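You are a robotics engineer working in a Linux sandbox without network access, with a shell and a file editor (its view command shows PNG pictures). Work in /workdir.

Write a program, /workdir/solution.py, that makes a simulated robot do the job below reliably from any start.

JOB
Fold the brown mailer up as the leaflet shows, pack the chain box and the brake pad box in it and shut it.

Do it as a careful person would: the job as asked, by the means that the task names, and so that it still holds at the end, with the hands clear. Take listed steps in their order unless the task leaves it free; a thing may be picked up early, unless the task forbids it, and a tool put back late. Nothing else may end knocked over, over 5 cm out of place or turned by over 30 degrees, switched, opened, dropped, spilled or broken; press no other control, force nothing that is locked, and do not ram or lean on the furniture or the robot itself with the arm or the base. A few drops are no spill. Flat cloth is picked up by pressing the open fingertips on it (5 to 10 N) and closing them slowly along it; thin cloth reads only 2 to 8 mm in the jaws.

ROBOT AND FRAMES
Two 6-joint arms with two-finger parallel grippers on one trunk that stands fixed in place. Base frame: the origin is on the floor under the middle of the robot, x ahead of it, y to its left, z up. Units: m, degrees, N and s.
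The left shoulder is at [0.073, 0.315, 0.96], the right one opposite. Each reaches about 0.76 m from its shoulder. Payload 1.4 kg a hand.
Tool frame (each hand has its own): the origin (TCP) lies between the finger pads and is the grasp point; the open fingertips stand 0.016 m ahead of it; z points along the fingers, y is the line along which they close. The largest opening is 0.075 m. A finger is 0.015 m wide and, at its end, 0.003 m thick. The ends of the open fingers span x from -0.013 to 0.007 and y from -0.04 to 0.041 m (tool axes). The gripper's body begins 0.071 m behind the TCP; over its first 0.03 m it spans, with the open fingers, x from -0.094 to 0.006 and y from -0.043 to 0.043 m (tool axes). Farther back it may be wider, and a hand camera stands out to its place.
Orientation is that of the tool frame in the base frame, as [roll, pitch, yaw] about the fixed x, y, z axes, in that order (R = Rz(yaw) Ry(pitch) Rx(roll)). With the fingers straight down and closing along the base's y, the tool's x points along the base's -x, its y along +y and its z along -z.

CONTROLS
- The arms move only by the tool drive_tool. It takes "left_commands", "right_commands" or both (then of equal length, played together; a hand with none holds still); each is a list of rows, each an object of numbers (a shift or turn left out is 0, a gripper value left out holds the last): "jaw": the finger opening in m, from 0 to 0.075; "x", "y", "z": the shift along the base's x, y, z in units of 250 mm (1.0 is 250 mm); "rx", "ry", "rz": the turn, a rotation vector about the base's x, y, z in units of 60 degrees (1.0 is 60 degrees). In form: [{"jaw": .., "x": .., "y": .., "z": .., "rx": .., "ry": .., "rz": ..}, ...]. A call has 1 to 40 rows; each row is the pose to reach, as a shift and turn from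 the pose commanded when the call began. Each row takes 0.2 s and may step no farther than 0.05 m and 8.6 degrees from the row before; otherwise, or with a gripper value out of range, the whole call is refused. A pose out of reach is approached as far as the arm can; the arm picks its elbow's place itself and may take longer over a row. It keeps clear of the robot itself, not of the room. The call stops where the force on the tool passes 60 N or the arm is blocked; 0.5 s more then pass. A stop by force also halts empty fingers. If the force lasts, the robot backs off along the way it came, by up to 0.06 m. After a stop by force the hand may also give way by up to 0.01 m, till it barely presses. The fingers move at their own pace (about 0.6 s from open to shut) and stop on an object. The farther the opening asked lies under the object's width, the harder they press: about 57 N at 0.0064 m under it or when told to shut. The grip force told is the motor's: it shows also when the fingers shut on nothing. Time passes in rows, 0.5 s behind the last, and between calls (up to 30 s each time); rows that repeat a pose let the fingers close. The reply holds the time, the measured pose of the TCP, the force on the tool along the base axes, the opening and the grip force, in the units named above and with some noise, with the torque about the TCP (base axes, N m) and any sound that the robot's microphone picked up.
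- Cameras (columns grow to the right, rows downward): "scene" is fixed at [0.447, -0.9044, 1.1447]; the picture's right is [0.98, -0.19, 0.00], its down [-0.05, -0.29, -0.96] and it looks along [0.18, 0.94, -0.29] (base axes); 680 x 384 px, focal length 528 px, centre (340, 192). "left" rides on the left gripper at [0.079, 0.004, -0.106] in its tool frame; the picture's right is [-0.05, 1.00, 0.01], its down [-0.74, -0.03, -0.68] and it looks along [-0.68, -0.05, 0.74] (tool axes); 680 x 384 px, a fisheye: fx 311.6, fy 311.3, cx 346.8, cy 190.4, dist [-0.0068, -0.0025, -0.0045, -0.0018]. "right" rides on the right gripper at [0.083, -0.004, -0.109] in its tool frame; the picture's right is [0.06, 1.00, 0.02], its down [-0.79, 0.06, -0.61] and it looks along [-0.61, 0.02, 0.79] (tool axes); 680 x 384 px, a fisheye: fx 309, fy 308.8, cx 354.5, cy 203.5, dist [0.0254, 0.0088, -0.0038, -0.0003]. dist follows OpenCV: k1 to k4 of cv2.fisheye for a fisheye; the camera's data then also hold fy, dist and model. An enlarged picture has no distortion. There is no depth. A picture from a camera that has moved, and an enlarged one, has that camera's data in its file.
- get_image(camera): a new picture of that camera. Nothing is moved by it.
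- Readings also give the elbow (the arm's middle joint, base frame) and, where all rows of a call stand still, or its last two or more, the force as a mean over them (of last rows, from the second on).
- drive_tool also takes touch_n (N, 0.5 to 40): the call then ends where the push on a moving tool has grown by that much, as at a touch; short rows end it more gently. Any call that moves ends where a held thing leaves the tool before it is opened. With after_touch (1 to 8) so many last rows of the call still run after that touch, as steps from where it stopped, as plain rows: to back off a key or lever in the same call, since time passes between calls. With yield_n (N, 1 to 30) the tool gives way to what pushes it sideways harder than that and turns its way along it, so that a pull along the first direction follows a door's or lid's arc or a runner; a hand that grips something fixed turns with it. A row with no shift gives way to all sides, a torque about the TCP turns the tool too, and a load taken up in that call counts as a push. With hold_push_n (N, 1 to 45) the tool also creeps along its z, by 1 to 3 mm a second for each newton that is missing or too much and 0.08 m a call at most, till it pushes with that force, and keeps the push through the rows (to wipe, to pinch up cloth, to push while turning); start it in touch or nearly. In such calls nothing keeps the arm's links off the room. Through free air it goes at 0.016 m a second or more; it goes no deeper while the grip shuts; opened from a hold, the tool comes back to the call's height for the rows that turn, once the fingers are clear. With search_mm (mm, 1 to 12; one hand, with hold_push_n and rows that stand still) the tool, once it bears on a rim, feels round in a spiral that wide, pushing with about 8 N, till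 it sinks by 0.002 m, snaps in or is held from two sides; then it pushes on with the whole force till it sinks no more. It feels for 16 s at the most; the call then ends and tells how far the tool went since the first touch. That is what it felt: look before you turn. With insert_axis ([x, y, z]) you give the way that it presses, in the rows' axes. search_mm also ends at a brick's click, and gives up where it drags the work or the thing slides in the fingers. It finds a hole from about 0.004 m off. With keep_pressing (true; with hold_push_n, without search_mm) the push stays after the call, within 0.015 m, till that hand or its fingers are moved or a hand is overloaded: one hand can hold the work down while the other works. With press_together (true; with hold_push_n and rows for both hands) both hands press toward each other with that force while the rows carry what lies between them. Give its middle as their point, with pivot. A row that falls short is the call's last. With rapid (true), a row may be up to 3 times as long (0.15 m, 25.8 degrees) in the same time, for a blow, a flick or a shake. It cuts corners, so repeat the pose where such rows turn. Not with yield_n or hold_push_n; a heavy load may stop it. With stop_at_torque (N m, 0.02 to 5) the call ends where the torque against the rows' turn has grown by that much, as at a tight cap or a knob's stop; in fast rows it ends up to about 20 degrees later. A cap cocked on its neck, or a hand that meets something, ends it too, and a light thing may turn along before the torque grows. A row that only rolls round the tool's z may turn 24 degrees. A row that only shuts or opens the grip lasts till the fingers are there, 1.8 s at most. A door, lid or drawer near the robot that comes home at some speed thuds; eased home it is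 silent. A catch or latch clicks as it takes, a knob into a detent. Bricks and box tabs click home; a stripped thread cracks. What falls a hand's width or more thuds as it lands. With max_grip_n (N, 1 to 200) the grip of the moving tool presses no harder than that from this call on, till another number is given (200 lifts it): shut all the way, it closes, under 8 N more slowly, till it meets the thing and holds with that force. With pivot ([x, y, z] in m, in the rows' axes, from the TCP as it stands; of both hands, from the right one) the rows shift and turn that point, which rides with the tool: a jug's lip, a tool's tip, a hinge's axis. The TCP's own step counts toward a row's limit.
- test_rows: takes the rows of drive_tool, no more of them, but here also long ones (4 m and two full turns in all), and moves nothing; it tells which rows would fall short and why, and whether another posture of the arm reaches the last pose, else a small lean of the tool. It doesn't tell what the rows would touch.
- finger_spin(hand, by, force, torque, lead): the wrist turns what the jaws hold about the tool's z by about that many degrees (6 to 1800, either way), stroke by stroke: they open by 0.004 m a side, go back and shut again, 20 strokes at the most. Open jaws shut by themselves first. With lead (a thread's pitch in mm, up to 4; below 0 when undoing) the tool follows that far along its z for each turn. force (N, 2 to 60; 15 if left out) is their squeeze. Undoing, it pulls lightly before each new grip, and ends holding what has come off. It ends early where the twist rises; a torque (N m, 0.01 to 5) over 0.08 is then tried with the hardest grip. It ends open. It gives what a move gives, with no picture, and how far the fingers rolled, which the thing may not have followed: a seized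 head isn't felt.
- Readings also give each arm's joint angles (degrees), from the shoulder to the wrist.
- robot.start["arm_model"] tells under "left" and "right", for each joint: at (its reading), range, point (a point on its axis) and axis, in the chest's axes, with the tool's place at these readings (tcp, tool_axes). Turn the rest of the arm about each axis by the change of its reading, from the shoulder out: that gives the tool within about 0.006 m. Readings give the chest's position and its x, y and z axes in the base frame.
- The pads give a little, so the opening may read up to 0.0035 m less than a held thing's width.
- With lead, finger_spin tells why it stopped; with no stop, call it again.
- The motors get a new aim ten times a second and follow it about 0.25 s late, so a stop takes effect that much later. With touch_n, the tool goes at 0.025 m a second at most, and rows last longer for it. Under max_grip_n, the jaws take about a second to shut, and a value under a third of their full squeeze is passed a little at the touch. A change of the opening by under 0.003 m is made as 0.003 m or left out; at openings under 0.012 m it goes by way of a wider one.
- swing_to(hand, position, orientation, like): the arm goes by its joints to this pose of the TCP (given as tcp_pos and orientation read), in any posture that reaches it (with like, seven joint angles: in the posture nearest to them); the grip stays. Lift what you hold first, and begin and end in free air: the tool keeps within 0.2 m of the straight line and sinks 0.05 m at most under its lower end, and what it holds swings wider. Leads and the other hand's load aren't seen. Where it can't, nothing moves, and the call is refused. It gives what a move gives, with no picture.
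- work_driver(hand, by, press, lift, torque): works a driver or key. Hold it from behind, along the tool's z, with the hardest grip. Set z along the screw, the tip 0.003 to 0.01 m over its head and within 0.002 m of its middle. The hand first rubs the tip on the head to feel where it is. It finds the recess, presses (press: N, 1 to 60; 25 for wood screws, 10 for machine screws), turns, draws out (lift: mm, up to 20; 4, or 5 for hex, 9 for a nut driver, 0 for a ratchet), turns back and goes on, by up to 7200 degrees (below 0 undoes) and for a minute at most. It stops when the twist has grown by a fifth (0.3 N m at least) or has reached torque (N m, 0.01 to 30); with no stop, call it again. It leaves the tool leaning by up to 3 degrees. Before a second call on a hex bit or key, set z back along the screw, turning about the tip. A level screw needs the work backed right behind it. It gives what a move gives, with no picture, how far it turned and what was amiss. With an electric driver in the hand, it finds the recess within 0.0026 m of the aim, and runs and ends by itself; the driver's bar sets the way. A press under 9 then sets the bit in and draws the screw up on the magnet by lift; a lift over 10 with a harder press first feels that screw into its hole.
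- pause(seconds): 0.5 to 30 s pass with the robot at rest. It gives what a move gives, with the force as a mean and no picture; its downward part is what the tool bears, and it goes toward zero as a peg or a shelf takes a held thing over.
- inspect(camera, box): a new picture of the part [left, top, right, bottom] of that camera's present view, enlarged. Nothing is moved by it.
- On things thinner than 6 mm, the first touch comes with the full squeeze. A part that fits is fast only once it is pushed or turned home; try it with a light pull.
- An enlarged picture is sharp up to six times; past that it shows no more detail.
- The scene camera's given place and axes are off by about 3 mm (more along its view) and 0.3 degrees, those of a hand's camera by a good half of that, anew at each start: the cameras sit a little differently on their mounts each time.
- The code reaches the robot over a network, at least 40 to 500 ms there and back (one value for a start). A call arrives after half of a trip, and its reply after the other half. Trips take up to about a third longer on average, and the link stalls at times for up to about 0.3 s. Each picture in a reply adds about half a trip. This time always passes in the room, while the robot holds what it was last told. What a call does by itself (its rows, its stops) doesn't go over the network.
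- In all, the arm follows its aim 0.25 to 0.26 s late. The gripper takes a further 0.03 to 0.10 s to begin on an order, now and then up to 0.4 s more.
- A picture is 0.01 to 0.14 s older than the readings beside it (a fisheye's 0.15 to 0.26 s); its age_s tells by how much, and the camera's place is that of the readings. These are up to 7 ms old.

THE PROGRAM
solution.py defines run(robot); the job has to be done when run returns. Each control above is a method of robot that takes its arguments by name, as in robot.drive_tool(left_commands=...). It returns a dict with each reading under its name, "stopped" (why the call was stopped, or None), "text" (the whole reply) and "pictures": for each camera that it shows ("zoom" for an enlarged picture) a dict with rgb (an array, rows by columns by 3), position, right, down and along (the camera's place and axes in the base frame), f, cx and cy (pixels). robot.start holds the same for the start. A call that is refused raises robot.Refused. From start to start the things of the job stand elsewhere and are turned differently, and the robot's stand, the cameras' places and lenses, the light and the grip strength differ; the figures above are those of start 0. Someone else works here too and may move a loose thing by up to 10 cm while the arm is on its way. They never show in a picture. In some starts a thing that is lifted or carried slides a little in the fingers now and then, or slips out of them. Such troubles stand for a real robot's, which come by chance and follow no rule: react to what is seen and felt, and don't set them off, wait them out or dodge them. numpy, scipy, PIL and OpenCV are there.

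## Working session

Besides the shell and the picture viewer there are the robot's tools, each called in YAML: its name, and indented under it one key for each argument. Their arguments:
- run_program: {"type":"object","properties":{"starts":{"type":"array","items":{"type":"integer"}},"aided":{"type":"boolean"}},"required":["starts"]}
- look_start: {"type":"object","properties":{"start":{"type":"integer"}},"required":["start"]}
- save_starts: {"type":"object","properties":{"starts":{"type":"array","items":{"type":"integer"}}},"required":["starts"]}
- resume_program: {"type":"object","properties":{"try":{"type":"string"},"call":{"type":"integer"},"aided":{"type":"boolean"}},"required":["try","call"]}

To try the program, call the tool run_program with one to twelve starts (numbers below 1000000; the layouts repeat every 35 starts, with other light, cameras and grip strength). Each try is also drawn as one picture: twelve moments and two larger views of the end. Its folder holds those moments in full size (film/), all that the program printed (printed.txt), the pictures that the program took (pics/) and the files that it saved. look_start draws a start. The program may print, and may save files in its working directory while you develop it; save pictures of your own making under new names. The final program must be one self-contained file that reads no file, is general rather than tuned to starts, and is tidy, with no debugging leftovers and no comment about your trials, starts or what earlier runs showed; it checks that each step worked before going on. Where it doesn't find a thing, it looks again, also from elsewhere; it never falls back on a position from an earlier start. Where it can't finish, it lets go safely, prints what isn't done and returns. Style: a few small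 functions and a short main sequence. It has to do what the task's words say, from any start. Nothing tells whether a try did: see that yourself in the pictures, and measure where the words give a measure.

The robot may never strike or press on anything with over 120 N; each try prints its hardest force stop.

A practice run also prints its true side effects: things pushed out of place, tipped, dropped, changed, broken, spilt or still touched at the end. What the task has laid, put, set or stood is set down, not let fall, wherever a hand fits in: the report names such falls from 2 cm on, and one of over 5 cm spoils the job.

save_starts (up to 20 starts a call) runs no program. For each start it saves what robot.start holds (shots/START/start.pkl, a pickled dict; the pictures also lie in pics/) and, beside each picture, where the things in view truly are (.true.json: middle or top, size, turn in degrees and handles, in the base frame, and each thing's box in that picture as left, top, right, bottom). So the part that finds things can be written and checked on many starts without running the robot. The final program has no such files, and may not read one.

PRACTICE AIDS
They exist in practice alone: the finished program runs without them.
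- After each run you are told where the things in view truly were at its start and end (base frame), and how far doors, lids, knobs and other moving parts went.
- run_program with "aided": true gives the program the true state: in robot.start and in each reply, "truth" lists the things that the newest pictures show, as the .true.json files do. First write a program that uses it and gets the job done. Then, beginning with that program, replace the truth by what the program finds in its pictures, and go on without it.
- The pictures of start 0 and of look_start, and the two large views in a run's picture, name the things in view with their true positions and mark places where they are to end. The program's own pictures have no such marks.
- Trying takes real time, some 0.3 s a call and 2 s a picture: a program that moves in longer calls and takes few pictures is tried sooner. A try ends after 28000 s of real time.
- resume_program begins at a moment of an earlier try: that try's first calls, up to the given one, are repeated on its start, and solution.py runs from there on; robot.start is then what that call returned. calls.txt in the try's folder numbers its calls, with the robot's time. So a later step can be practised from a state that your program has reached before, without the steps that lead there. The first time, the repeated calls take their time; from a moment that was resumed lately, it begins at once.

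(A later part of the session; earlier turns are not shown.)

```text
truly, parts that move: brown mailer right inner wall turns from 90 (shut) to 0 (open) degrees: 0 at the start, 0 to 113.4 on the way, 87.7 at the end; brown mailer right wall top turns from 90 (shut) to 0 (open) degrees: 0 at the start, -0.3 to 94.1 on the way, 91.6 at the end; brown mailer right outer wall turns from 90 (shut) to 0 (open) degrees: -0 at the start, -0 to 91.6 on the way, 89.6 at the end; brown mailer right front ear turns from 90 (shut) to 0 (open) degrees: -0 at the start, -18.9 to 144.1 on the way, 89.5 at the end; brown mailer left front ear turns from 90 (shut) to 0 (open) degrees: -0 at the start, -18.9 to 144.3 on the way, 89.5 at the end; brown mailer left outer wall turns from 90 (shut) to 0 (open) degrees: -0 at the start, -1.4 to 90.4 on the way, 89.6 at the end; brown mailer right back ear turns from 90 (shut) to 0 (open) degrees: 0 at the start, -8.9 to 136.9 on the way, 89.5 at the end; brown mailer left wall top turns from 90 (shut) to 0 (open) degrees: 0 at the start, 0 to 99 on the way, 90.8 at the end

start 99: the program ran to its end; ended at 1624 s after 669 calls; force stops 0; side effects: none; picture: runs/106_start99/film.png
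truly, at the start (base frame, m): brown mailer middle [0.464, 0.022, 0.743], turned -128.0 degrees; chain box middle [0.436, 0.329, 0.751], turned 64.0 degrees; brown mailer inside top [0.467, 0.019, 0.745], turned -128.0 degrees; brake pad box middle [0.403, -0.327, 0.75], turned 46.0 degrees; brown mailer right wall top middle [0.365, -0.104, 0.743], turned to 0.0 degrees (shut 90.0, open 0.0); brown mailer right inner wall middle [0.344, -0.131, 0.743], turned to 0.0 degrees (shut 90.0, open 0.0); brown mailer right outer wall middle [0.387, -0.077, 0.743], turned to -0.0 degrees (shut 90.0, open 0.0); brown mailer right front ear middle [0.327, -0.016, 0.743], turned to -0.0 degrees (shut 90.0, open 0.0); brown mailer right back ear middle [0.46, -0.12, 0.743], turned to 0.0 degrees (shut 90.0, open 0.0); brown mailer front wall middle [0.397, 0.074, 0.743], turned to 0.0 degrees (shut 90.0, open 0.0); brown mailer back wall middle [0.531, -0.031, 0.743], turned to -0.0 degrees (shut 90.0, open 0.0); brown mailer right lid wing middle [0.533, -0.166, 0.743], turned to 0.0 degrees (shut 90.0, open 0.0); brown mailer left front ear middle [0.468, 0.163, 0.743], turned to -0.0 degrees (shut 90.0, open 0.0); brown mailer lid middle [0.597, -0.083, 0.743], turned to -0.0 degrees (shut 90.0, open 0.0); brown mailer left outer wall middle [0.541, 0.12, 0.743], turned to -0.0 degrees (shut 90.0, open 0.0); brown mailer left back ear middle [0.6, 0.059, 0.743], turned to 0.0 degrees (shut 90.0, open 0.0)
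truly, at the end (base frame, m): brown mailer middle [0.408, -0.001, 0.743], turned -88.0 degrees; chain box middle [0.425, 0.001, 0.754], turned -89.0 degrees; brown mailer inside top [0.412, -0.001, 0.745], turned -88.0 degrees; brake pad box middle [0.416, 0.005, 0.772], turned 91.0 degrees; brown mailer right wall top middle [0.411, -0.091, 0.806], turned to 91.8 degrees (shut 90.0, open 0.0); brown mailer left wall top middle [0.406, 0.089, 0.806], turned to 91.1 degrees (shut 90.0, open 0.0); brown mailer right outer wall middle [0.411, -0.095, 0.775], turned to 89.6 degrees (shut 90.0, open 0.0); brown mailer left outer wall middle [0.405, 0.092, 0.775], turned to 89.6 degrees (shut 90.0, open 0.0); brown mailer right inner wall middle [0.41, -0.087, 0.775], turned to 87.6 degrees (shut 90.0, open 0.0); brown mailer left inner wall middle [0.406, 0.085, 0.775], turned to 88.3 degrees (shut 90.0, open 0.0); brown mailer left lid wing middle [0.407, 0.08, 0.781], turned to 91.0 degrees (shut 90.0, open 0.0); brown mailer right lid wing middle [0.412, -0.082, 0.781], turned to 93.6 degrees (shut 90.0, open 0.0)
truly, parts that move: brown mailer right wall top turns from 90 (shut) to 0 (open) degrees: 0 at the start, -0.3 to 94.1 on the way, 91.8 at the end; brown mailer right inner wall turns from 90 (shut) to 0 (open) degrees: 0 at the start, 0 to 111.9 on the way, 87.6 at the end; brown mailer right outer wall turns from 90 (shut) to 0 (open) degrees: -0 at the start, -0 to 91.2 on the way, 89.6 at the end; brown mailer right front ear turns from 90 (shut) to 0 (open) degrees: -0 at the start, -11.3 to 143.6 on the way, 89.5 at the end; brown mailer right back ear turns from 90 (shut) to 0 (open) degrees: 0 at the start, -9.7 to 139.4 on the way, 89.5 at the end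; brown mailer front wall turns from 90 (shut) to 0 (open) degrees: 0 at the start, 0 to 140.4 on the way, 89.3 at the end; brown mailer back wall turns from 90 (shut) to 0 (open) degrees: -0 at the start, -0 to 140.8 on the way, 91 at the end; brown mailer right lid wing turns from 90 (shut) to 0 (open) degrees: 0 at the start, -20 to 160.3 on the way, 93.6 at the end

start 100: the program ran to its end; ended at 1409 s after 696 calls; force stops 0; side effects: none; picture: runs/106_start100/film.png
truly, at the start (base frame, m): brown mailer middle [0.339, 0.12, 0.749], turned -49.0 degrees; chain box middle [0.353, 0.383, 0.757], turned 65.0 degrees; brown mailer inside top [0.342, 0.122, 0.751], turned -49.0 degrees; brake pad box middle [0.411, -0.309, 0.756], turned -107.0 degrees; brown mailer left back ear middle [0.329, 0.261, 0.749], turned to 0.0 degrees (shut 90.0, open 0.0); brown mailer left outer wall middle [0.258, 0.215, 0.749], turned to -0.0 degrees (shut 90.0, open 0.0); brown mailer left wall top middle [0.235, 0.241, 0.749], turned to -0.0 degrees (shut 90.0, open 0.0); brown mailer left inner wall middle [0.213, 0.267, 0.749], turned to 0.0 degrees (shut 90.0, open 0.0); brown mailer left lid wing middle [0.399, 0.31, 0.749], turned to 0.0 degrees (shut 90.0, open 0.0); brown mailer back wall middle [0.404, 0.175, 0.749], turned to -0.0 degrees (shut 90.0, open 0.0); brown mailer right front ear middle [0.349, -0.021, 0.749], turned to -0.0 degrees (shut 90.0, open 0.0); brown mailer left front ear middle [0.201, 0.151, 0.749], turned to -0.0 degrees (shut 90.0, open 0.0); brown mailer lid middle [0.468, 0.23, 0.749], turned to -0.0 degrees (shut 90.0, open 0.0); brown mailer front wall middle [0.274, 0.064, 0.749], turned to 0.0 degrees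 (shut 90.0, open 0.0); brown mailer right outer wall middle [0.42, 0.025, 0.749], turned to -0.0 degrees (shut 90.0, open 0.0); brown mailer right wall top middle [0.443, -0.002, 0.749], turned to 0.0 degrees (shut 90.0, open 0.0)
truly, at the end (base frame, m): brown mailer middle [0.434, 0.012, 0.749], turned -84.0 degrees; chain box middle [0.45, 0.009, 0.76], turned -85.0 degrees; brown mailer inside top [0.438, 0.012, 0.751], turned -84.0 degrees; brake pad box middle [0.444, 0.015, 0.778], turned -84.0 degrees; brown mailer left wall top middle [0.424, 0.101, 0.813], turned to 88.3 degrees (shut 90.0, open 0.0); brown mailer left outer wall middle [0.424, 0.105, 0.781], turned to 89.6 degrees (shut 90.0, open 0.0); brown mailer left inner wall middle [0.425, 0.098, 0.782], turned to 91.1 degrees (shut 90.0, open 0.0); brown mailer right wall top middle [0.445, -0.078, 0.812], turned to 93.2 degrees (shut 90.0, open 0.0); brown mailer left lid wing middle [0.426, 0.092, 0.787], turned to 94.4 degrees (shut 90.0, open 0.0); red towel middle [0.614, 0.602, 0.764], its own corners [[0.65, 0.543, 0.749], [0.707, 0.617, 0.749], [0.525, 0.632, 0.749], [0.54, 0.471, 0.749]], 35% lying open; brown mailer right outer wall middle [0.445, -0.081, 0.781], turned to 89.6 degrees (shut 90.0, open 0.0); club jersey middle [0.693, -0.441, 0.783], its own corners (two of the hem, then the upper outer ends) [[0.612, -0.434, 0.75], [0.689, -0.418, 0.749], [0.707, -0.539, 0.749], [0.634, -0.366, 0.751]], the middle of its top edge [0.783, -0.496, 0.749], 17% lying open; brown mailer right inner wall middle [0.444, -0.074, 0.781], turned to 86.1 degrees (shut 90.0, open 0.0); brown mailer right lid wing middle [0.445, -0.068, 0.787], turned to 93.8 degrees (shut 90.0, open 0.0)
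truly, parts that move: brown mailer left back ear turns from 90 (shut) to 0 (open) degrees: 0 at the start, -9.2 to 139.5 on the way, 89.5 at the end; brown mailer left outer wall turns from 90 (shut) to 0 (open) degrees: -0 at the start, -1.5 to 90.4 on the way, 89.6 at the end; brown mailer left wall top turns from 90 (shut) to 0 (open) degrees: -0 at the start, -0 to 99.7 on the way, 88.3 at the end; brown mailer left inner wall turns from 90 (shut) to 0 (open) degrees: 0 at the start, -0.4 to 109.1 on the way, 91.1 at the end; brown mailer left lid wing turns from 90 (shut) to 0 (open) degrees: 0 at the start, -0.4 to 158.2 on the way, 94.4 at the end; brown mailer back wall turns from 90 (shut) to 0 (open) degrees: -0 at the start, -1.1 to 140.6 on the way, 91.1 at the end; brown mailer right front ear turns from 90 (shut) to 0 (open) degrees: -0 at the start, -13 to 142.3 on the way, 89.5 at the end; brown mailer left front ear turns from 90 (shut) to 0 (open) degrees: -0 at the start, -13 to 142.3 on the way, 89.5 at the end

start 101: the program ran to its end; ended at 1889 s after 995 calls; force stops 0; side effects: none; picture: runs/106_start101/film.png
truly, at the start (base frame, m): brown mailer middle [0.4, -0.008, 0.734], turned -179.0 degrees; chain box middle [0.373, 0.236, 0.742], turned -19.0 degrees; brown mailer inside top [0.4, -0.012, 0.736], turned -179.0 degrees; brake pad box middle [0.348, -0.402, 0.74], turned 125.0 degrees; brown mailer lid middle [0.404, -0.177, 0.734], turned to -0.0 degrees (shut 90.0, open 0.0); brown mailer right lid wing middle [0.298, -0.18, 0.734], turned to 0.0 degrees (shut 90.0, open 0.0); brown mailer tuck flap middle [0.405, -0.257, 0.734], turned to -0.0 degrees (shut 90.0, open 0.0); brown mailer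 back wall middle [0.402, -0.094, 0.734], turned to -0.0 degrees (shut 90.0, open 0.0); brown mailer right back ear middle [0.288, -0.094, 0.734], turned to 0.0 degrees (shut 90.0, open 0.0); brown mailer left lid wing middle [0.509, -0.175, 0.734], turned to 0.0 degrees (shut 90.0, open 0.0); brown mailer left back ear middle [0.516, -0.09, 0.734], turned to 0.0 degrees (shut 90.0, open 0.0); brown mailer right outer wall middle [0.275, -0.01, 0.734], turned to -0.0 degrees (shut 90.0, open 0.0); brown mailer right wall top middle [0.24, -0.011, 0.734], turned to -0.0 degrees (shut 90.0, open 0.0); brown mailer right inner wall middle [0.206, -0.012, 0.734], turned to -0.0 degrees (shut 90.0, open 0.0); brown mailer left outer wall middle [0.525, -0.005, 0.734], turned to -0.0 degrees (shut 90.0, open 0.0); brown mailer front wall middle [0.398, 0.077, 0.734], turned to 0.0 degrees (shut 90.0, open 0.0)
truly, at the end (base frame, m): brown mailer middle [0.428, -0.003, 0.734], turned -91.0 degrees; chain box middle [0.438, -0.001, 0.745], turned -89.0 degrees; brown mailer inside top [0.432, -0.003, 0.736], turned -91.0 degrees; brake pad box middle [0.439, 0.003, 0.762], turned -91.0 degrees; red towel middle [0.632, 0.431, 0.748], its own corners [[0.663, 0.369, 0.733], [0.725, 0.438, 0.733], [0.546, 0.469, 0.733], [0.547, 0.307, 0.733]], 35% lying open; brown mailer right wall top middle [0.427, -0.094, 0.797], turned to 92.3 degrees (shut 90.0, open 0.0); brown mailer left wall top middle [0.429, 0.087, 0.797], turned to 88.6 degrees (shut 90.0, open 0.0); brown mailer right outer wall middle [0.427, -0.097, 0.766], turned to 89.6 degrees (shut 90.0, open 0.0); brown mailer left outer wall middle [0.429, 0.09, 0.766], turned to 89.6 degrees (shut 90.0, open 0.0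); brown mailer right inner wall middle [0.427, -0.09, 0.766], turned to 87.0 degrees (shut 90.0, open 0.0); brown mailer left inner wall middle [0.429, 0.083, 0.766], turned to 91.3 degrees (shut 90.0, open 0.0); club jersey middle [0.619, -0.615, 0.768], its own corners (two of the hem, then the upper outer ends) [[0.54, -0.601, 0.734], [0.617, -0.592, 0.734], [0.624, -0.714, 0.734], [0.567, -0.535, 0.736]], the middle of its top edge [0.704, -0.678, 0.734], 17% lying open; brown mailer right lid wing middle [0.429, -0.084, 0.772], turned to 94.6 degrees (shut 90.0, open 0.0); brown mailer left lid wing middle [0.43, 0.077, 0.772], turned to 94.6 degrees (shut 90.0, open 0.0)
truly, parts that move: brown mailer lid turns from 90 (shut) to 0 (open) degrees: -0 at the start, -12.3 to 91.5 on the way, 91.4 at the end; brown mailer right lid wing turns from 90 (shut) to 0 (open) degrees: 0 at the start, -17.5 to 158.9 on the way, 94.6 at the end; brown mailer tuck flap turns from 90 (shut) to 0 (open) degrees: -0 at the start, -8.8 to 114 on the way, 88.1 at the end; brown mailer back wall turns from 90 (shut) to 0 (open) degrees: -0 at the start, -0 to 141.4 on the way, 91 at the end; brown mailer right back ear turns from 90 (shut) to 0 (open) degrees: 0 at the start, -11 to 139.3 on the way, 89.5 at the end; brown mailer left lid wing turns from 90 (shut) to 0 (open) degrees: 0 at the start, 0 to 159.7 on the way, 94.6 at the end; brown mailer left back ear turns from 90 (shut) to 0 (open) degrees: 0 at the start, -11 to 142.7 on the way, 89.5 at the end; brown mailer right outer wall turns from 90 (shut) to 0 (open) degrees: -0 at the start, -0 to 90.6 on the way, 89.6 at the end

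start 102: the program ran to its end; ended at 1486 s after 706 calls; force stops 0; side effects: none; picture: runs/106_start102/film.png
truly, at the start (base frame, m): brown mailer middle [0.482, 0.153, 0.747], turned -96.0 degrees; chain box middle [0.465, 0.467, 0.755], turned 177.0 degrees; brown mailer inside top [0.486, 0.153, 0.748], turned -96.0 degrees; brake pad box middle [0.523, -0.188, 0.753], turned -57.0 degrees; brown mailer left front ear middle [0.411, 0.275, 0.747], turned to -0.0 degrees (shut 90.0, open 0.0); brown mailer front wall middle [0.397, 0.162, 0.747], turned to 0.0 degrees (shut 90.0, open 0.0); brown mailer left outer wall middle [0.496, 0.277, 0.747], turned to -0.0 degrees (shut 90.0, open 0.0); brown mailer left wall top middle [0.499, 0.312, 0.747], turned to 0.0 degrees (shut 90.0, open 0.0); brown mailer right front ear middle [0.386, 0.049, 0.747], turned to -0.0 degrees (shut 90.0, open 0.0); brown mailer left inner wall middle [0.503, 0.346, 0.747], turned to 0.0 degrees (shut 90.0, open 0.0); brown mailer right outer wall middle [0.469, 0.029, 0.747], turned to -0.0 degrees (shut 90.0, open 0.0); brown mailer left back ear middle [0.578, 0.257, 0.747], turned to 0.0 degrees (shut 90.0, open 0.0); brown mailer back wall middle [0.567, 0.144, 0.747], turned to -0.0 degrees (shut 90.0, open 0.0); brown mailer right wall top middle [0.465, -0.006, 0.747], turned to 0.0 degrees (shut 90.0, open 0.0); brown mailer right inner wall middle [0.461, -0.04, 0.747], turned to 0.0 degrees (shut 90.0, open 0.0); brown mailer right back ear middle [0.553, 0.031, 0.747], turned to 0.0 degrees (shut 90.0, open 0.0)
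truly, at the end (base frame, m): brown mailer middle [0.411, -0.002, 0.747], turned -89.0 degrees; chain box middle [0.427, -0.003, 0.758], turned 91.0 degrees; brown mailer inside top [0.415, -0.002, 0.748], turned -89.0 degrees; brake pad box middle [0.419, -0.001, 0.775], turned 90.0 degrees; brown mailer right wall top middle [0.413, -0.092, 0.81], turned to 88.6 degrees (shut 90.0, open 0.0); brown mailer left wall top middle [0.41, 0.088, 0.81], turned to 89.1 degrees (shut 90.0, open 0.0); brown mailer right outer wall middle [0.413, -0.095, 0.778], turned to 89.6 degrees (shut 90.0, open 0.0); brown mailer left outer wall middle [0.409, 0.092, 0.778], turned to 89.6 degrees (shut 90.0, open 0.0); brown mailer right inner wall middle [0.413, -0.088, 0.779], turned to 90.7 degrees (shut 90.0, open 0.0); brown mailer right lid wing middle [0.414, -0.082, 0.784], turned to 94.1 degrees (shut 90.0, open 0.0); brown mailer left inner wall middle [0.41, 0.085, 0.779], turned to 90.7 degrees (shut 90.0, open 0.0); brown mailer left lid wing middle [0.411, 0.078, 0.784], turned to 94.8 degrees (shut 90.0, open 0.0)
truly, parts that move: brown mailer left front ear turns from 90 (shut) to 0 (open) degrees: -0 at the start, -14.1 to 144.9 on the way, 89.5 at the end; brown mailer front wall turns from 90 (shut) to 0 (open) degrees: 0 at the start, 0 to 141.7 on the way, 89.3 at the end; brown mailer left outer wall turns from 90 (shut) to 0 (open) degrees: -0 at the start, -1.8 to 90.4 on the way, 89.6 at the end; brown mailer left wall top turns from 90 (shut) to 0 (open) degrees: 0 at the start, -0.2 to 99.9 on the way, 89.1 at the end; brown mailer right front ear turns from 90 (shut) to 0 (open) degrees: -0 at the start, -14.1 to 144.1 on the way, 89.5 at the end; brown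 mailer left inner wall turns from 90 (shut) to 0 (open) degrees: 0 at the start, -0.2 to 106.7 on the way, 90.7 at the end; brown mailer right outer wall turns from 90 (shut) to 0 (open) degrees: -0 at the start, -0 to 90.8 on the way, 89.6 at the end; brown mailer left back ear turns from 90 (shut) to 0 (open) degrees: 0 at the start, -13.6 to 139.5 on the way, 89.5 at the end

start 103: the program ran to its end; ended at 1400 s after 679 calls; force stops 0; side effects: none; picture: runs/106_start103/film.png
truly, at the start (base frame, m): brown mailer middle [0.46, -0.05, 0.75], turned -61.0 degrees; chain box middle [0.537, 0.272, 0.758], turned -50.0 degrees; brown mailer inside top [0.464, -0.048, 0.752], turned -61.0 degrees; brake pad box middle [0.501, -0.412, 0.757], turned 167.0 degrees; brown mailer left inner wall middle [0.366, 0.12, 0.75], turned to 0.0 degrees (shut 90.0, open 0.0); brown mailer left wall top middle [0.383, 0.09, 0.75], turned to 0.0 degrees (shut 90.0, open 0.0); brown mailer left front ear middle [0.331, 0.009, 0.75], turned to -0.0 degrees (shut 90.0, open 0.0); brown mailer left outer wall middle [0.399, 0.06, 0.75], turned to -0.0 degrees (shut 90.0, open 0.0); brown mailer left back ear middle [0.478, 0.091, 0.75], turned to 0.0 degrees (shut 90.0, open 0.0); brown mailer front wall middle [0.386, -0.091, 0.75], turned to 0.0 degrees (shut 90.0, open 0.0); brown mailer right front ear middle [0.442, -0.19, 0.75], turned to -0.0 degrees (shut 90.0, open 0.0); brown mailer left lid wing middle [0.557, 0.125, 0.75], turned to 0.0 degrees (shut 90.0, open 0.0); brown mailer back wall middle [0.535, -0.008, 0.75], turned to -0.0 degrees (shut 90.0, open 0.0); brown mailer right outer wall middle [0.521, -0.159, 0.75], turned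 to -0.0 degrees (shut 90.0, open 0.0); brown mailer right wall top middle [0.538, -0.189, 0.75], turned to 0.0 degrees (shut 90.0, open 0.0); brown mailer lid middle [0.608, 0.033, 0.75], turned to -0.0 degrees (shut 90.0, open 0.0)
truly, at the end (base frame, m): brown mailer middle [0.425, 0.007, 0.75], turned -84.0 degrees; chain box middle [0.438, 0.007, 0.761], turned -85.0 degrees; brown mailer inside top [0.429, 0.007, 0.752], turned -84.0 degrees; brake pad box middle [0.433, 0.012, 0.779], turned -84.0 degrees; brown mailer left wall top middle [0.415, 0.096, 0.813], turned to 91.0 degrees (shut 90.0, open 0.0); brown mailer left outer wall middle [0.414, 0.1, 0.782], turned to 89.6 degrees (shut 90.0, open 0.0); brown mailer left inner wall middle [0.415, 0.092, 0.782], turned to 88.4 degrees (shut 90.0, open 0.0); brown mailer left lid wing middle [0.417, 0.086, 0.788], turned to 95.2 degrees (shut 90.0, open 0.0); brown mailer right wall top middle [0.435, -0.083, 0.813], turned to 91.8 degrees (shut 90.0, open 0.0); brown mailer right outer wall middle [0.435, -0.086, 0.782], turned to 89.6 degrees (shut 90.0, open 0.0); brown mailer right inner wall middle [0.434, -0.079, 0.782], turned to 87.6 degrees (shut 90.0, open 0.0); brown mailer right lid wing middle [0.435, -0.073, 0.788], turned to 94.0 degrees (shut 90.0, open 0.0)
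truly, parts that move: brown mailer left inner wall turns from 90 (shut) to 0 (open) degrees: 0 at the start, -0.4 to 95.9 on the way, 88.4 at the end; brown mailer left wall top turns from 90 (shut) to 0 (open) degrees: 0 at the start, -0.4 to 99.9 on the way, 91 at the end; brown mailer left front ear turns from 90 (shut) to 0 (open) degrees: -0 at the start, -20.4 to 143.3 on the way, 89.5 at the end; brown mailer left outer wall turns from 90 (shut) to 0 (open) degrees: -0 at the start, -1.9 to 90.5 on the way, 89.6 at the end; brown mailer left back ear turns from 90 (shut) to 0 (open) degrees: 0 at the start, -10.6 to 141 on the way, 89.5 at the end; brown mailer front wall turns from 90 (shut) to 0 (open) degrees: 0 at the start, 0 to 143.7 on the way, 89.4 at the end; brown mailer right front ear turns from 90 (shut) to 0 (open) degrees: -0 at the start, -20.4 to 144.9 on the way, 89.5 at the end; brown mailer left lid wing turns from 90 (shut) to 0 (open) degrees: 0 at the start, 0 to 160.6 on the way, 95.2 at the end

start 104: the program ran to its end; ended at 1424 s after 680 calls; force stops 0; side effects: none; picture: runs/106_start104/film.png
truly, at the start (base frame, m): brown mailer middle [0.48, 0.045, 0.735], turned -55.0 degrees; chain box middle [0.39, 0.324, 0.743], turned -47.0 degrees; brown mailer inside top [0.483, 0.047, 0.736], turned -55.0 degrees; brake pad box middle [0.502, -0.344, 0.742], turned -163.0 degrees; brown mailer left front ear middle [0.346, 0.091, 0.735], turned to -0.0 degrees (shut 90.0, open 0.0); brown mailer left wall top middle [0.389, 0.177, 0.735], turned to 0.0 degrees (shut 90.0, open 0.0); brown mailer left inner wall middle [0.37, 0.205, 0.735], turned to 0.0 degrees (shut 90.0, open 0.0); brown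 mailer left outer wall middle [0.409, 0.148, 0.735], turned to -0.0 degrees (shut 90.0, open 0.0); brown mailer front wall middle [0.41, -0.003, 0.735], turned to 0.0 degrees (shut 90.0, open 0.0); brown mailer right front ear middle [0.475, -0.096, 0.735], turned to -0.0 degrees (shut 90.0, open 0.0); brown mailer left back ear middle [0.485, 0.186, 0.735], turned to 0.0 degrees (shut 90.0, open 0.0); brown mailer right outer wall middle [0.551, -0.058, 0.735], turned to -0.0 degrees (shut 90.0, open 0.0); brown mailer right wall top middle [0.571, -0.087, 0.735], turned to 0.0 degrees (shut 90.0, open 0.0); brown mailer back wall middle [0.551, 0.093, 0.735], turned to -0.0 degrees (shut 90.0, open 0.0); brown mailer right inner wall middle [0.59, -0.115, 0.735], turned to 0.0 degrees (shut 90.0, open 0.0); brown mailer left lid wing middle [0.56, 0.228, 0.735], turned to 0.0 degrees (shut 90.0, open 0.0)
truly, at the end (base frame, m): brown mailer middle [0.421, -0.013, 0.735], turned -86.0 degrees; chain box middle [0.437, -0.011, 0.746], turned -87.0 degrees; brown mailer inside top [0.425, -0.013, 0.736], turned -86.0 degrees; brake pad box middle [0.432, -0.014, 0.764], turned -79.0 degrees; brown mailer right wall top middle [0.427, -0.103, 0.798], turned to 91.9 degrees (shut 90.0, open 0.0); brown mailer left wall top middle [0.415, 0.077, 0.798], turned to 88.7 degrees (shut 90.0, open 0.0); brown mailer right outer wall middle [0.428, -0.106, 0.767], turned to 89.6 degrees (shut 90.0, open 0.0); brown mailer right inner wall middle [0.427, -0.099, 0.767], turned to 87.5 degrees (shut 90.0, open 0.0); brown mailer right lid wing middle [0.428, -0.093, 0.772], turned to 92.9 degrees (shut 90.0, open 0.0); brown mailer left outer wall middle [0.415, 0.08, 0.767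], turned to 89.6 degrees (shut 90.0, open 0.0); brown mailer left inner wall middle [0.415, 0.073, 0.767], turned to 90.7 degrees (shut 90.0, open 0.0); brown mailer left lid wing middle [0.417, 0.067, 0.772], turned to 94.2 degrees (shut 90.0, open 0.0); red towel middle [0.65, 0.531, 0.749], its own corners [[0.692, 0.476, 0.734], [0.741, 0.555, 0.734], [0.558, 0.553, 0.734], [0.589, 0.394, 0.734]], 35% lying open
truly, parts that move: brown mailer left front ear turns from 90 (shut) to 0 (open) degrees: -0 at the start, -20.8 to 143.5 on the way, 89.5 at the end; brown mailer left wall top turns from 90 (shut) to 0 (open) degrees: 0 at the start, -0.4 to 99.8 on the way, 88.7 at the end; brown mailer left inner wall turns from 90 (shut) to 0 (open) degrees: 0 at the start, -0.5 to 108.3 on the way, 90.7 at the end; brown mailer left outer wall turns from 90 (shut) to 0 (open) degrees: -0 at the start, -2 to 90.4 on the way, 89.6 at the end; brown mailer front wall turns from 90 (shut) to 0 (open) degrees: 0 at the start, 0 to 143.9 on the way, 89.3 at the end; brown mailer right front ear turns from 90 (shut) to 0 (open) degrees: -0 at the start, -20.8 to 144.4 on the way, 89.5 at the end; brown mailer left back ear turns from 90 (shut) to 0 (open) degrees: 0 at the start, -7.9 to 139.6 on the way, 89.5 at the end; brown mailer right outer wall turns from 90 (shut) to 0 (open) degrees: -0 at the start, -0 to 91 on the way, 89.6 at the end

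start 105: the program ran to its end; ended at 1577 s after 720 calls; force stops 0; side effects: none; picture: runs/106_start105/film.png
truly, at the start (base frame, m): brown mailer middle [0.47, 0.157, 0.738], turned -68.0 degrees; chain box middle [0.553, 0.412, 0.746], turned -140.0 degrees; brown mailer inside top [0.474, 0.158, 0.739], turned -68.0 degrees; brake pad box middle [0.516, -0.217, 0.746], turned 149.0 degrees; brown mailer left inner wall middle [0.397, 0.337, 0.738], turned to 0.0 degrees (shut 90.0, open 0.0); brown mailer left wall top middle [0.41, 0.305, 0.738], turned to 0.0 degrees (shut 90.0, open 0.0); brown mailer left front ear middle [0.349, 0.23, 0.738], turned to -0.0 degrees (shut 90.0, open 0.0); brown mailer left outer wall middle [0.423, 0.273, 0.738], turned to -0.0 degrees (shut 90.0, open 0.0)
truly, at the end (base frame, m): brown mailer middle [0.418, 0.001, 0.738], turned -87.0 degrees; chain box middle [0.436, -0.002, 0.749], turned 95.0 degrees; brake pad box middle [0.425, 0.001, 0.768], turned -88.0 degrees; brown mailer left wall top middle [0.413, 0.091, 0.801], turned to 91.4 degrees (shut 90.0, open 0.0); brown mailer left outer wall middle [0.413, 0.094, 0.77], turned to 89.6 degrees (shut 90.0, open 0.0); brown mailer right wall top middle [0.424, -0.089, 0.801], turned to 91.8 degrees (shut 90.0, open 0.0); brown mailer left inner wall middle [0.413, 0.087, 0.77], turned to 88.0 degrees (shut 90.0, open 0.0); brown mailer left lid wing middle [0.415, 0.081, 0.776], turned to 94.1 degrees (shut 90.0, open 0.0); brown mailer right outer wall middle [0.424, -0.092, 0.77], turned to 89.6 degrees (shut 90.0, open 0.0); brown mailer right inner wall middle [0.424, -0.085, 0.77], turned to 87.5 degrees (shut 90.0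, open 0.0); brown mailer right lid wing middle [0.424, -0.079, 0.776], turned to 94.9 degrees (shut 90.0, open 0.0)
truly, parts that move: brown mailer left inner wall turns from 90 (shut) to 0 (open) degrees: 0 at the start, -1.6 to 107.5 on the way, 88 at the end; brown mailer left wall top turns from 90 (shut) to 0 (open) degrees: 0 at the start, -0.3 to 99.9 on the way, 91.4 at the end; brown mailer left front ear turns from 90 (shut) to 0 (open) degrees: -0 at the start, -21.5 to 144.4 on the way, 89.5 at the end; brown mailer left outer wall turns from 90 (shut) to 0 (open) degrees: -0 at the start, -1.5 to 90.4 on the way, 89.6 at the end; brown mailer front wall turns from 90 (shut) to 0 (open) degrees: 0 at the start, -1.2 to 144.1 on the way, 89.2 at the end; brown mailer right front ear turns from 90 (shut) to 0 (open) degrees: -0 at the start, -21.5 to 144.1 on the way, 89.5 at the end; brown mailer right outer wall turns from 90 (shut) to 0 (open) degrees: -0 at the start, -0 to 90.9 on the way, 89.6 at the end; brown mailer right wall top turns from 90 (shut) to 0 (open) degrees: 0 at the start, -0.2 to 94.2 on the way, 91.8 at the end

start 107: the program ran to its end; ended at 1989 s after 894 calls; force stops 0; side effects: none; picture: runs/106_start107/film.png
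truly, at the start (base frame, m): brown mailer middle [0.451, 0.057, 0.747], turned -144.0 degrees; chain box middle [0.358, 0.427, 0.755], turned -54.0 degrees; brown mailer inside top [0.453, 0.054, 0.749], turned -144.0 degrees; brake pad box middle [0.396, -0.233, 0.755], turned -115.0 degrees; brown mailer front wall middle [0.4, 0.126, 0.747], turned to 0.0 degrees (shut 90.0, open 0.0); brown mailer right inner wall middle [0.295, -0.058, 0.747], turned to 0.0 degrees (shut 90.0, open 0.0); brown mailer right front ear middle [0.31, 0.057, 0.747], turned to -0.0 degrees (shut 90.0, open 0.0); brown mailer left front ear middle [0.492, 0.192, 0.747], turned to -0.0 degrees (shut 90.0, open 0.0); brown mailer right wall top middle [0.322, -0.038, 0.747], turned to 0.0 degrees (shut 90.0, open 0.0); brown mailer right outer wall middle [0.351, -0.017, 0.747], turned to -0.0 degrees (shut 90.0, open 0.0); brown mailer right back ear middle [0.41, -0.078, 0.747], turned to 0.0 degrees (shut 90.0, open 0.0); brown mailer left outer wall middle [0.551, 0.131, 0.747], turned to -0.0 degrees (shut 90.0, open 0.0); brown mailer left wall top middle [0.58, 0.152, 0.747], turned to 0.0 degrees (shut 90.0, open 0.0); brown mailer right lid wing middle [0.467, -0.142, 0.747], turned to 0.0 degrees (shut 90.0, open 0.0); brown mailer left inner wall middle [0.607, 0.173, 0.747], turned to 0.0 degrees (shut 90.0, open 0.0); brown mailer back wall middle [0.502, -0.012, 0.747], turned to -0.0 degrees (shut 90.0, open 0.0)
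truly, at the end (base frame, m): brown mailer middle [0.409, -0.006, 0.747], turned -90.0 degrees; chain box middle [0.427, -0.005, 0.758], turned -89.0 degrees; brown mailer inside top [0.413, -0.006, 0.749], turned -90.0 degrees; brake pad box middle [0.419, -0.005, 0.777], turned -92.0 degrees; brown mailer right wall top middle [0.408, -0.096, 0.81], turned to 91.8 degrees (shut 90.0, open 0.0); brown mailer right outer wall middle [0.408, -0.1, 0.779], turned to 89.6 degrees (shut 90.0, open 0.0); brown mailer right inner wall middle [0.408, -0.093, 0.779], turned to 87.6 degrees (shut 90.0, open 0.0); brown mailer left wall top middle [0.409, 0.084, 0.81], turned to 93.6 degrees (shut 90.0, open 0.0); brown mailer right lid wing middle [0.409, -0.087, 0.785], turned to 93.8 degrees (shut 90.0, open 0.0); red towel middle [0.588, 0.623, 0.761], its own corners [[0.63, 0.569, 0.746], [0.677, 0.649, 0.746], [0.495, 0.643, 0.746], [0.53, 0.485, 0.746]], 35% lying open; brown mailer left outer wall middle [0.409, 0.087, 0.779], turned to 89.6 degrees (shut 90.0, open 0.0); brown mailer left inner wall middle [0.409, 0.08, 0.779], turned to 85.7 degrees (shut 90.0, open 0.0); brown mailer left lid wing middle [0.411, 0.074, 0.785], turned to 94.4 degrees (shut 90.0, open 0.0)
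truly, parts that move: brown mailer front wall turns from 90 (shut) to 0 (open) degrees: 0 at the start, 0 to 141.8 on the way, 89.4 at the end; brown mailer right inner wall turns from 90 (shut) to 0 (open) degrees: 0 at the start, 0 to 110 on the way, 87.6 at the end; brown mailer right front ear turns from 90 (shut) to 0 (open) degrees: -0 at the start, -14.3 to 145.1 on the way, 89.5 at the end; brown mailer left front ear turns from 90 (shut) to 0 (open) degrees: -0 at the start, -14.3 to 147.1 on the way, 89.5 at the end; brown mailer right wall top turns from 90 (shut) to 0 (open) degrees: 0 at the start, -0.3 to 94.1 on the way, 91.8 at the end; brown mailer right outer wall turns from 90 (shut) to 0 (open) degrees: -0 at the start, -0 to 90.7 on the way, 89.6 at the end; brown mailer right back ear turns from 90 (shut) to 0 (open) degrees: 0 at the start, -10.7 to 138.7 on the way, 89.5 at the end; brown mailer left outer wall turns from 90 (shut) to 0 (open) degrees: -0 at the start, -2.4 to 90.5 on the way, 89.6 at the end

start 108: the program ran to its end; ended at 1502 s after 675 calls; force stops 0; side effects: none; picture: runs/106_start108/film.png
truly, at the start (base frame, m): brown mailer middle [0.366, 0.126, 0.748], turned -100.0 degrees; chain box middle [0.318, 0.404, 0.756], turned 24.0 degrees; brown mailer inside top [0.37, 0.125, 0.75], turned -100.0 degrees; brake pad box middle [0.391, -0.164, 0.755], turned 44.0 degrees; brown mailer left front ear middle [0.303, 0.252, 0.748], turned to -0.0 degrees (shut 90.0, open 0.0); brown mailer right front ear middle [0.264, 0.028, 0.748], turned to -0.0 degrees (shut 90.0, open 0.0); brown mailer right wall top middle [0.339, -0.032, 0.748], turned to 0.0 degrees (shut 90.0, open 0.0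); brown mailer right outer wall middle [0.345, 0.003, 0.748], turned to -0.0 degrees (shut 90.0, open 0.0); brown mailer left outer wall middle [0.387, 0.249, 0.748], turned to -0.0 degrees (shut 90.0, open 0.0); brown mailer right inner wall middle [0.333, -0.065, 0.748], turned to 0.0 degrees (shut 90.0, open 0.0); brown mailer left wall top middle [0.393, 0.283, 0.748], turned to 0.0 degrees (shut 90.0, open 0.0); brown mailer left inner wall middle [0.399, 0.317, 0.748], turned to 0.0 degrees (shut 90.0, open 0.0); brown mailer front wall middle [0.282, 0.14, 0.748], turned to 0.0 degrees (shut 90.0, open 0.0); brown mailer right back ear middle [0.43, 0.0, 0.748], turned to 0.0 degrees (shut 90.0, open 0.0); brown mailer left back ear middle [0.468, 0.224, 0.748], turned to 0.0 degrees (shut 90.0, open 0.0); brown mailer back wall middle [0.451, 0.111, 0.748], turned to -0.0 degrees (shut 90.0, open 0.0)
truly, at the end (base frame, m): brown mailer middle [0.424, -0.003, 0.748], turned -87.0 degrees; chain box middle [0.44, -0.005, 0.759], turned -87.0 degrees; brown mailer inside top [0.428, -0.003, 0.75], turned -87.0 degrees; brake pad box middle [0.432, 0.001, 0.777], turned 93.0 degrees; brown mailer left wall top middle [0.419, 0.087, 0.811], turned to 89.0 degrees (shut 90.0, open 0.0); brown mailer right wall top middle [0.428, -0.093, 0.811], turned to 91.8 degrees (shut 90.0, open 0.0); brown mailer left outer wall middle [0.419, 0.09, 0.78], turned to 89.6 degrees (shut 90.0, open 0.0); brown mailer left inner wall middle [0.419, 0.084, 0.781], turned to 91.0 degrees (shut 90.0, open 0.0); brown mailer right outer wall middle [0.428, -0.096, 0.78], turned to 89.6 degrees (shut 90.0, open 0.0); brown mailer left lid wing middle [0.421, 0.077, 0.786], turned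 to 94.0 degrees (shut 90.0, open 0.0); brown mailer right inner wall middle [0.428, -0.089, 0.78], turned to 87.6 degrees (shut 90.0, open 0.0); brown mailer right lid wing middle [0.428, -0.083, 0.786], turned to 95.8 degrees (shut 90.0, open 0.0); red towel middle [0.552, 0.694, 0.763], its own corners [[0.595, 0.641, 0.748], [0.641, 0.722, 0.748], [0.459, 0.712, 0.748], [0.496, 0.555, 0.748]], 35% lying open
truly, parts that move: brown mailer left front ear turns from 90 (shut) to 0 (open) degrees: -0 at the start, -19.8 to 143.3 on the way, 89.5 at the end; brown mailer right front ear turns from 90 (shut) to 0 (open) degrees: -0 at the start, -19.8 to 144.1 on the way, 89.5 at the end; brown mailer right wall top turns from 90 (shut) to 0 (open) degrees: 0 at the start, -0.3 to 94.1 on the way, 91.8 at the end; brown mailer right outer wall turns from 90 (shut) to 0 (open) degrees: -0 at the start, -0 to 90.5 on the way, 89.6 at the end; brown mailer left outer wall turns from 90 (shut) to 0 (open) degrees: -0 at the start, -1.5 to 90.4 on the way, 89.6 at the end; brown mailer right inner wall turns from 90 (shut) to 0 (open) degrees: 0 at the start, 0 to 110.1 on the way, 87.6 at the end; brown mailer left wall top turns from 90 (shut) to 0 (open) degrees: 0 at the start, -0.3 to 99.5 on the way, 89 at the end; brown mailer left inner wall turns from 90 (shut) to 0 (open) degrees: 0 at the start, -0.2 to 105.7 on the way, 91 at the end
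```

```bash
cd /workdir; for r in runs/106_*; do echo "$r: $(cat $r/printed.txt)"; done; ls runs/106_start98 runs/106_start98/film; head -5 runs/106_start98/calls.txt; grep -ic "thud\|left the tool" runs/106_*/calls.txt
```

```text
runs/106_start100: 
runs/106_start101: 
runs/106_start102: 
runs/106_start103: 
runs/106_start104: 
runs/106_start105: 
runs/106_start107: 
runs/106_start108: 
runs/106_start94: 
runs/106_start97: 
runs/106_start98: 
runs/106_start99: 
runs/106_start98:
calls.txt
film
film.png
pics
printed.txt
solution.py

runs/106_start98/film:
00_0s.png
01_48s.png
02_108s.png
03_168s.png
04_271s.png
05_436s.png
06_687s.png
07_859s.png
08_1067s.png
09_1322s.png
10_1722s.png
11_2028s.png
1 1.6 s drive_tool
2 2.5 s swing_to
3 4.1 s drive_tool
4 5.1 s swing_to
5 6.3 s pause
runs/106_start100/calls.txt:0
runs/106_start101/calls.txt:0
runs/106_start102/calls.txt:0
runs/106_start103/calls.txt:0
runs/106_start104/calls.txt:0
runs/106_start105/calls.txt:0
runs/106_start107/calls.txt:0
runs/106_start108/calls.txt:0
runs/106_start94/calls.txt:0
runs/106_start97/calls.txt:0
runs/106_start98/calls.txt:0
runs/106_start99/calls.txt:0
```

View /workdir/runs/106_start101/film.png

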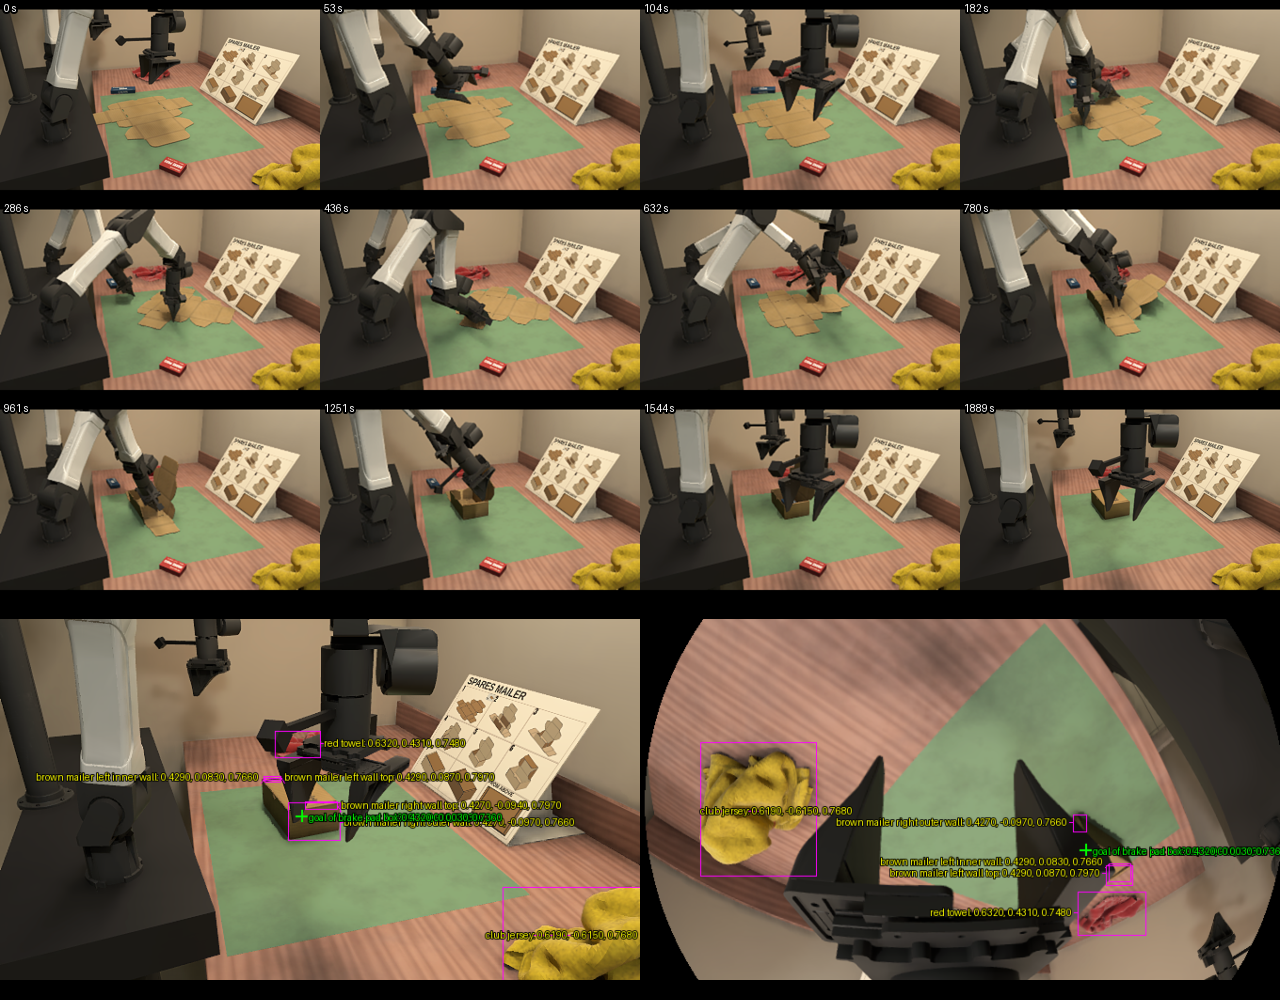

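```bash
cd /workdir; ls runs/106_start98/pics | tail -4; ls runs/106_start98/pics | wc -l; cat > dev/ends.py <<'E'
import sys,glob,cv2,numpy as np
ims=[]
for r in sorted(glob.glob(f'/workdir/runs/{sys.argv[1]}_*'),key=lambda s:int(s.split('start')[1])):
    f=sorted(glob.glob(r+'/pics/*.png')+glob.glob(r+'/pics/*.jpg'))[-1];im=cv2.imread(f)[10:290,170:570]
    im=np.ascontiguousarray(255*(im/255)**.7).astype('uint8');cv2.putText(im,r.split('start')[1],(5,22),0,.7,(0,255,255),2);ims.append(im)
while len(ims)%4: ims.append(ims[0]*0)
cv2.imwrite('/tmp/s.png',np.vstack([np.hstack(ims[i:i+4]) for i in range(0,len(ims),4)]))
E
python dev/ends.py 106
```

```text
905_right.json
905_right.png
946_right.json
946_right.png
162
```

View /tmp/s.png

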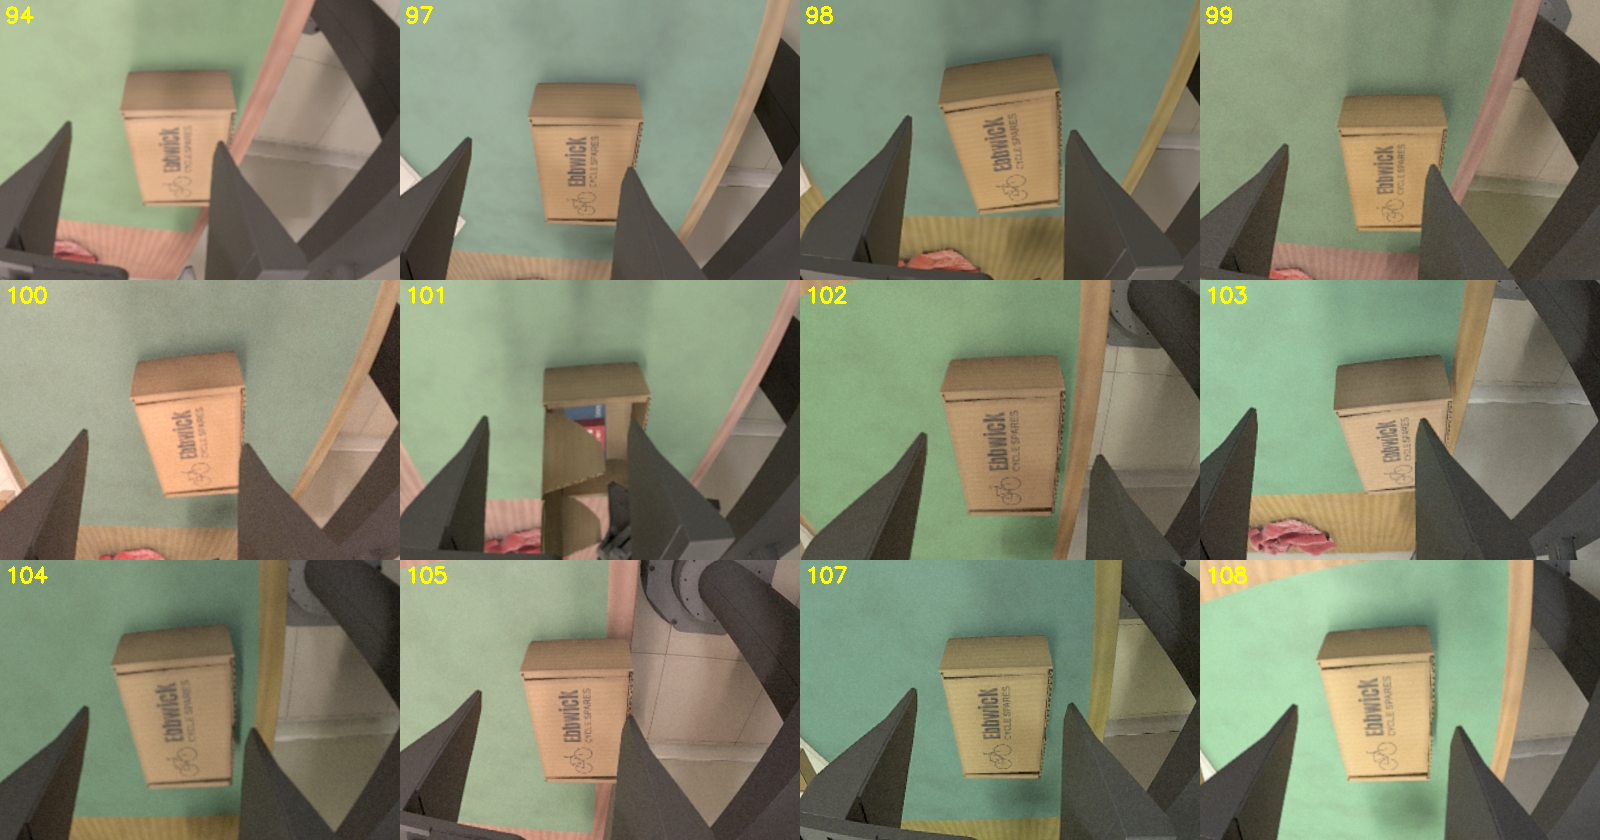

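```bash
cd /workdir; sed -i "s|f=sorted(glob.glob(r+'/pics/\*.png')+glob.glob(r+'/pics/\*.jpg'))\[-1\]|f=max(glob.glob(r+'/pics/*.png'),key=lambda s:int(s.split('/')[-1].split('_')[0]))|" dev/ends.py; cat > dev/allpics.py <<'E'
import sys,glob,cv2,numpy as np
N=lambda s:int(s.split('/')[-1].split('_')[0])
a,b=map(int,sys.argv[2:4]);ims=[]
for f in sorted(glob.glob(f'/workdir/runs/{sys.argv[1]}/pics/*.png'),key=N):
    if a<=N(f)<=b:
        im=cv2.resize(cv2.imread(f)[0:320,130:610],(240,160),interpolation=cv2.INTER_AREA)
        im=np.ascontiguousarray(255*(im/255)**.7).astype('uint8');cv2.putText(im,f.split('/')[-1][:-4],(5,16),0,.5,(0,255,255),2);ims.append(im)
while len(ims)%7: ims.append(ims[0]*0)
cv2.imwrite(sys.argv[4] if len(sys.argv)>4 else '/tmp/s.png',np.vstack([np.hstack(ims[i:i+7]) for i in range(0,len(ims),7)]))
E
python dev/allpics.py 106_start98 100 2000 /tmp/a.png;python dev/allpics.py 106_start107 100 2000 /tmp/b.png;python dev/allpics.py 106_start101 100 2000 /tmp/c.png
```

```text
(no output)
```

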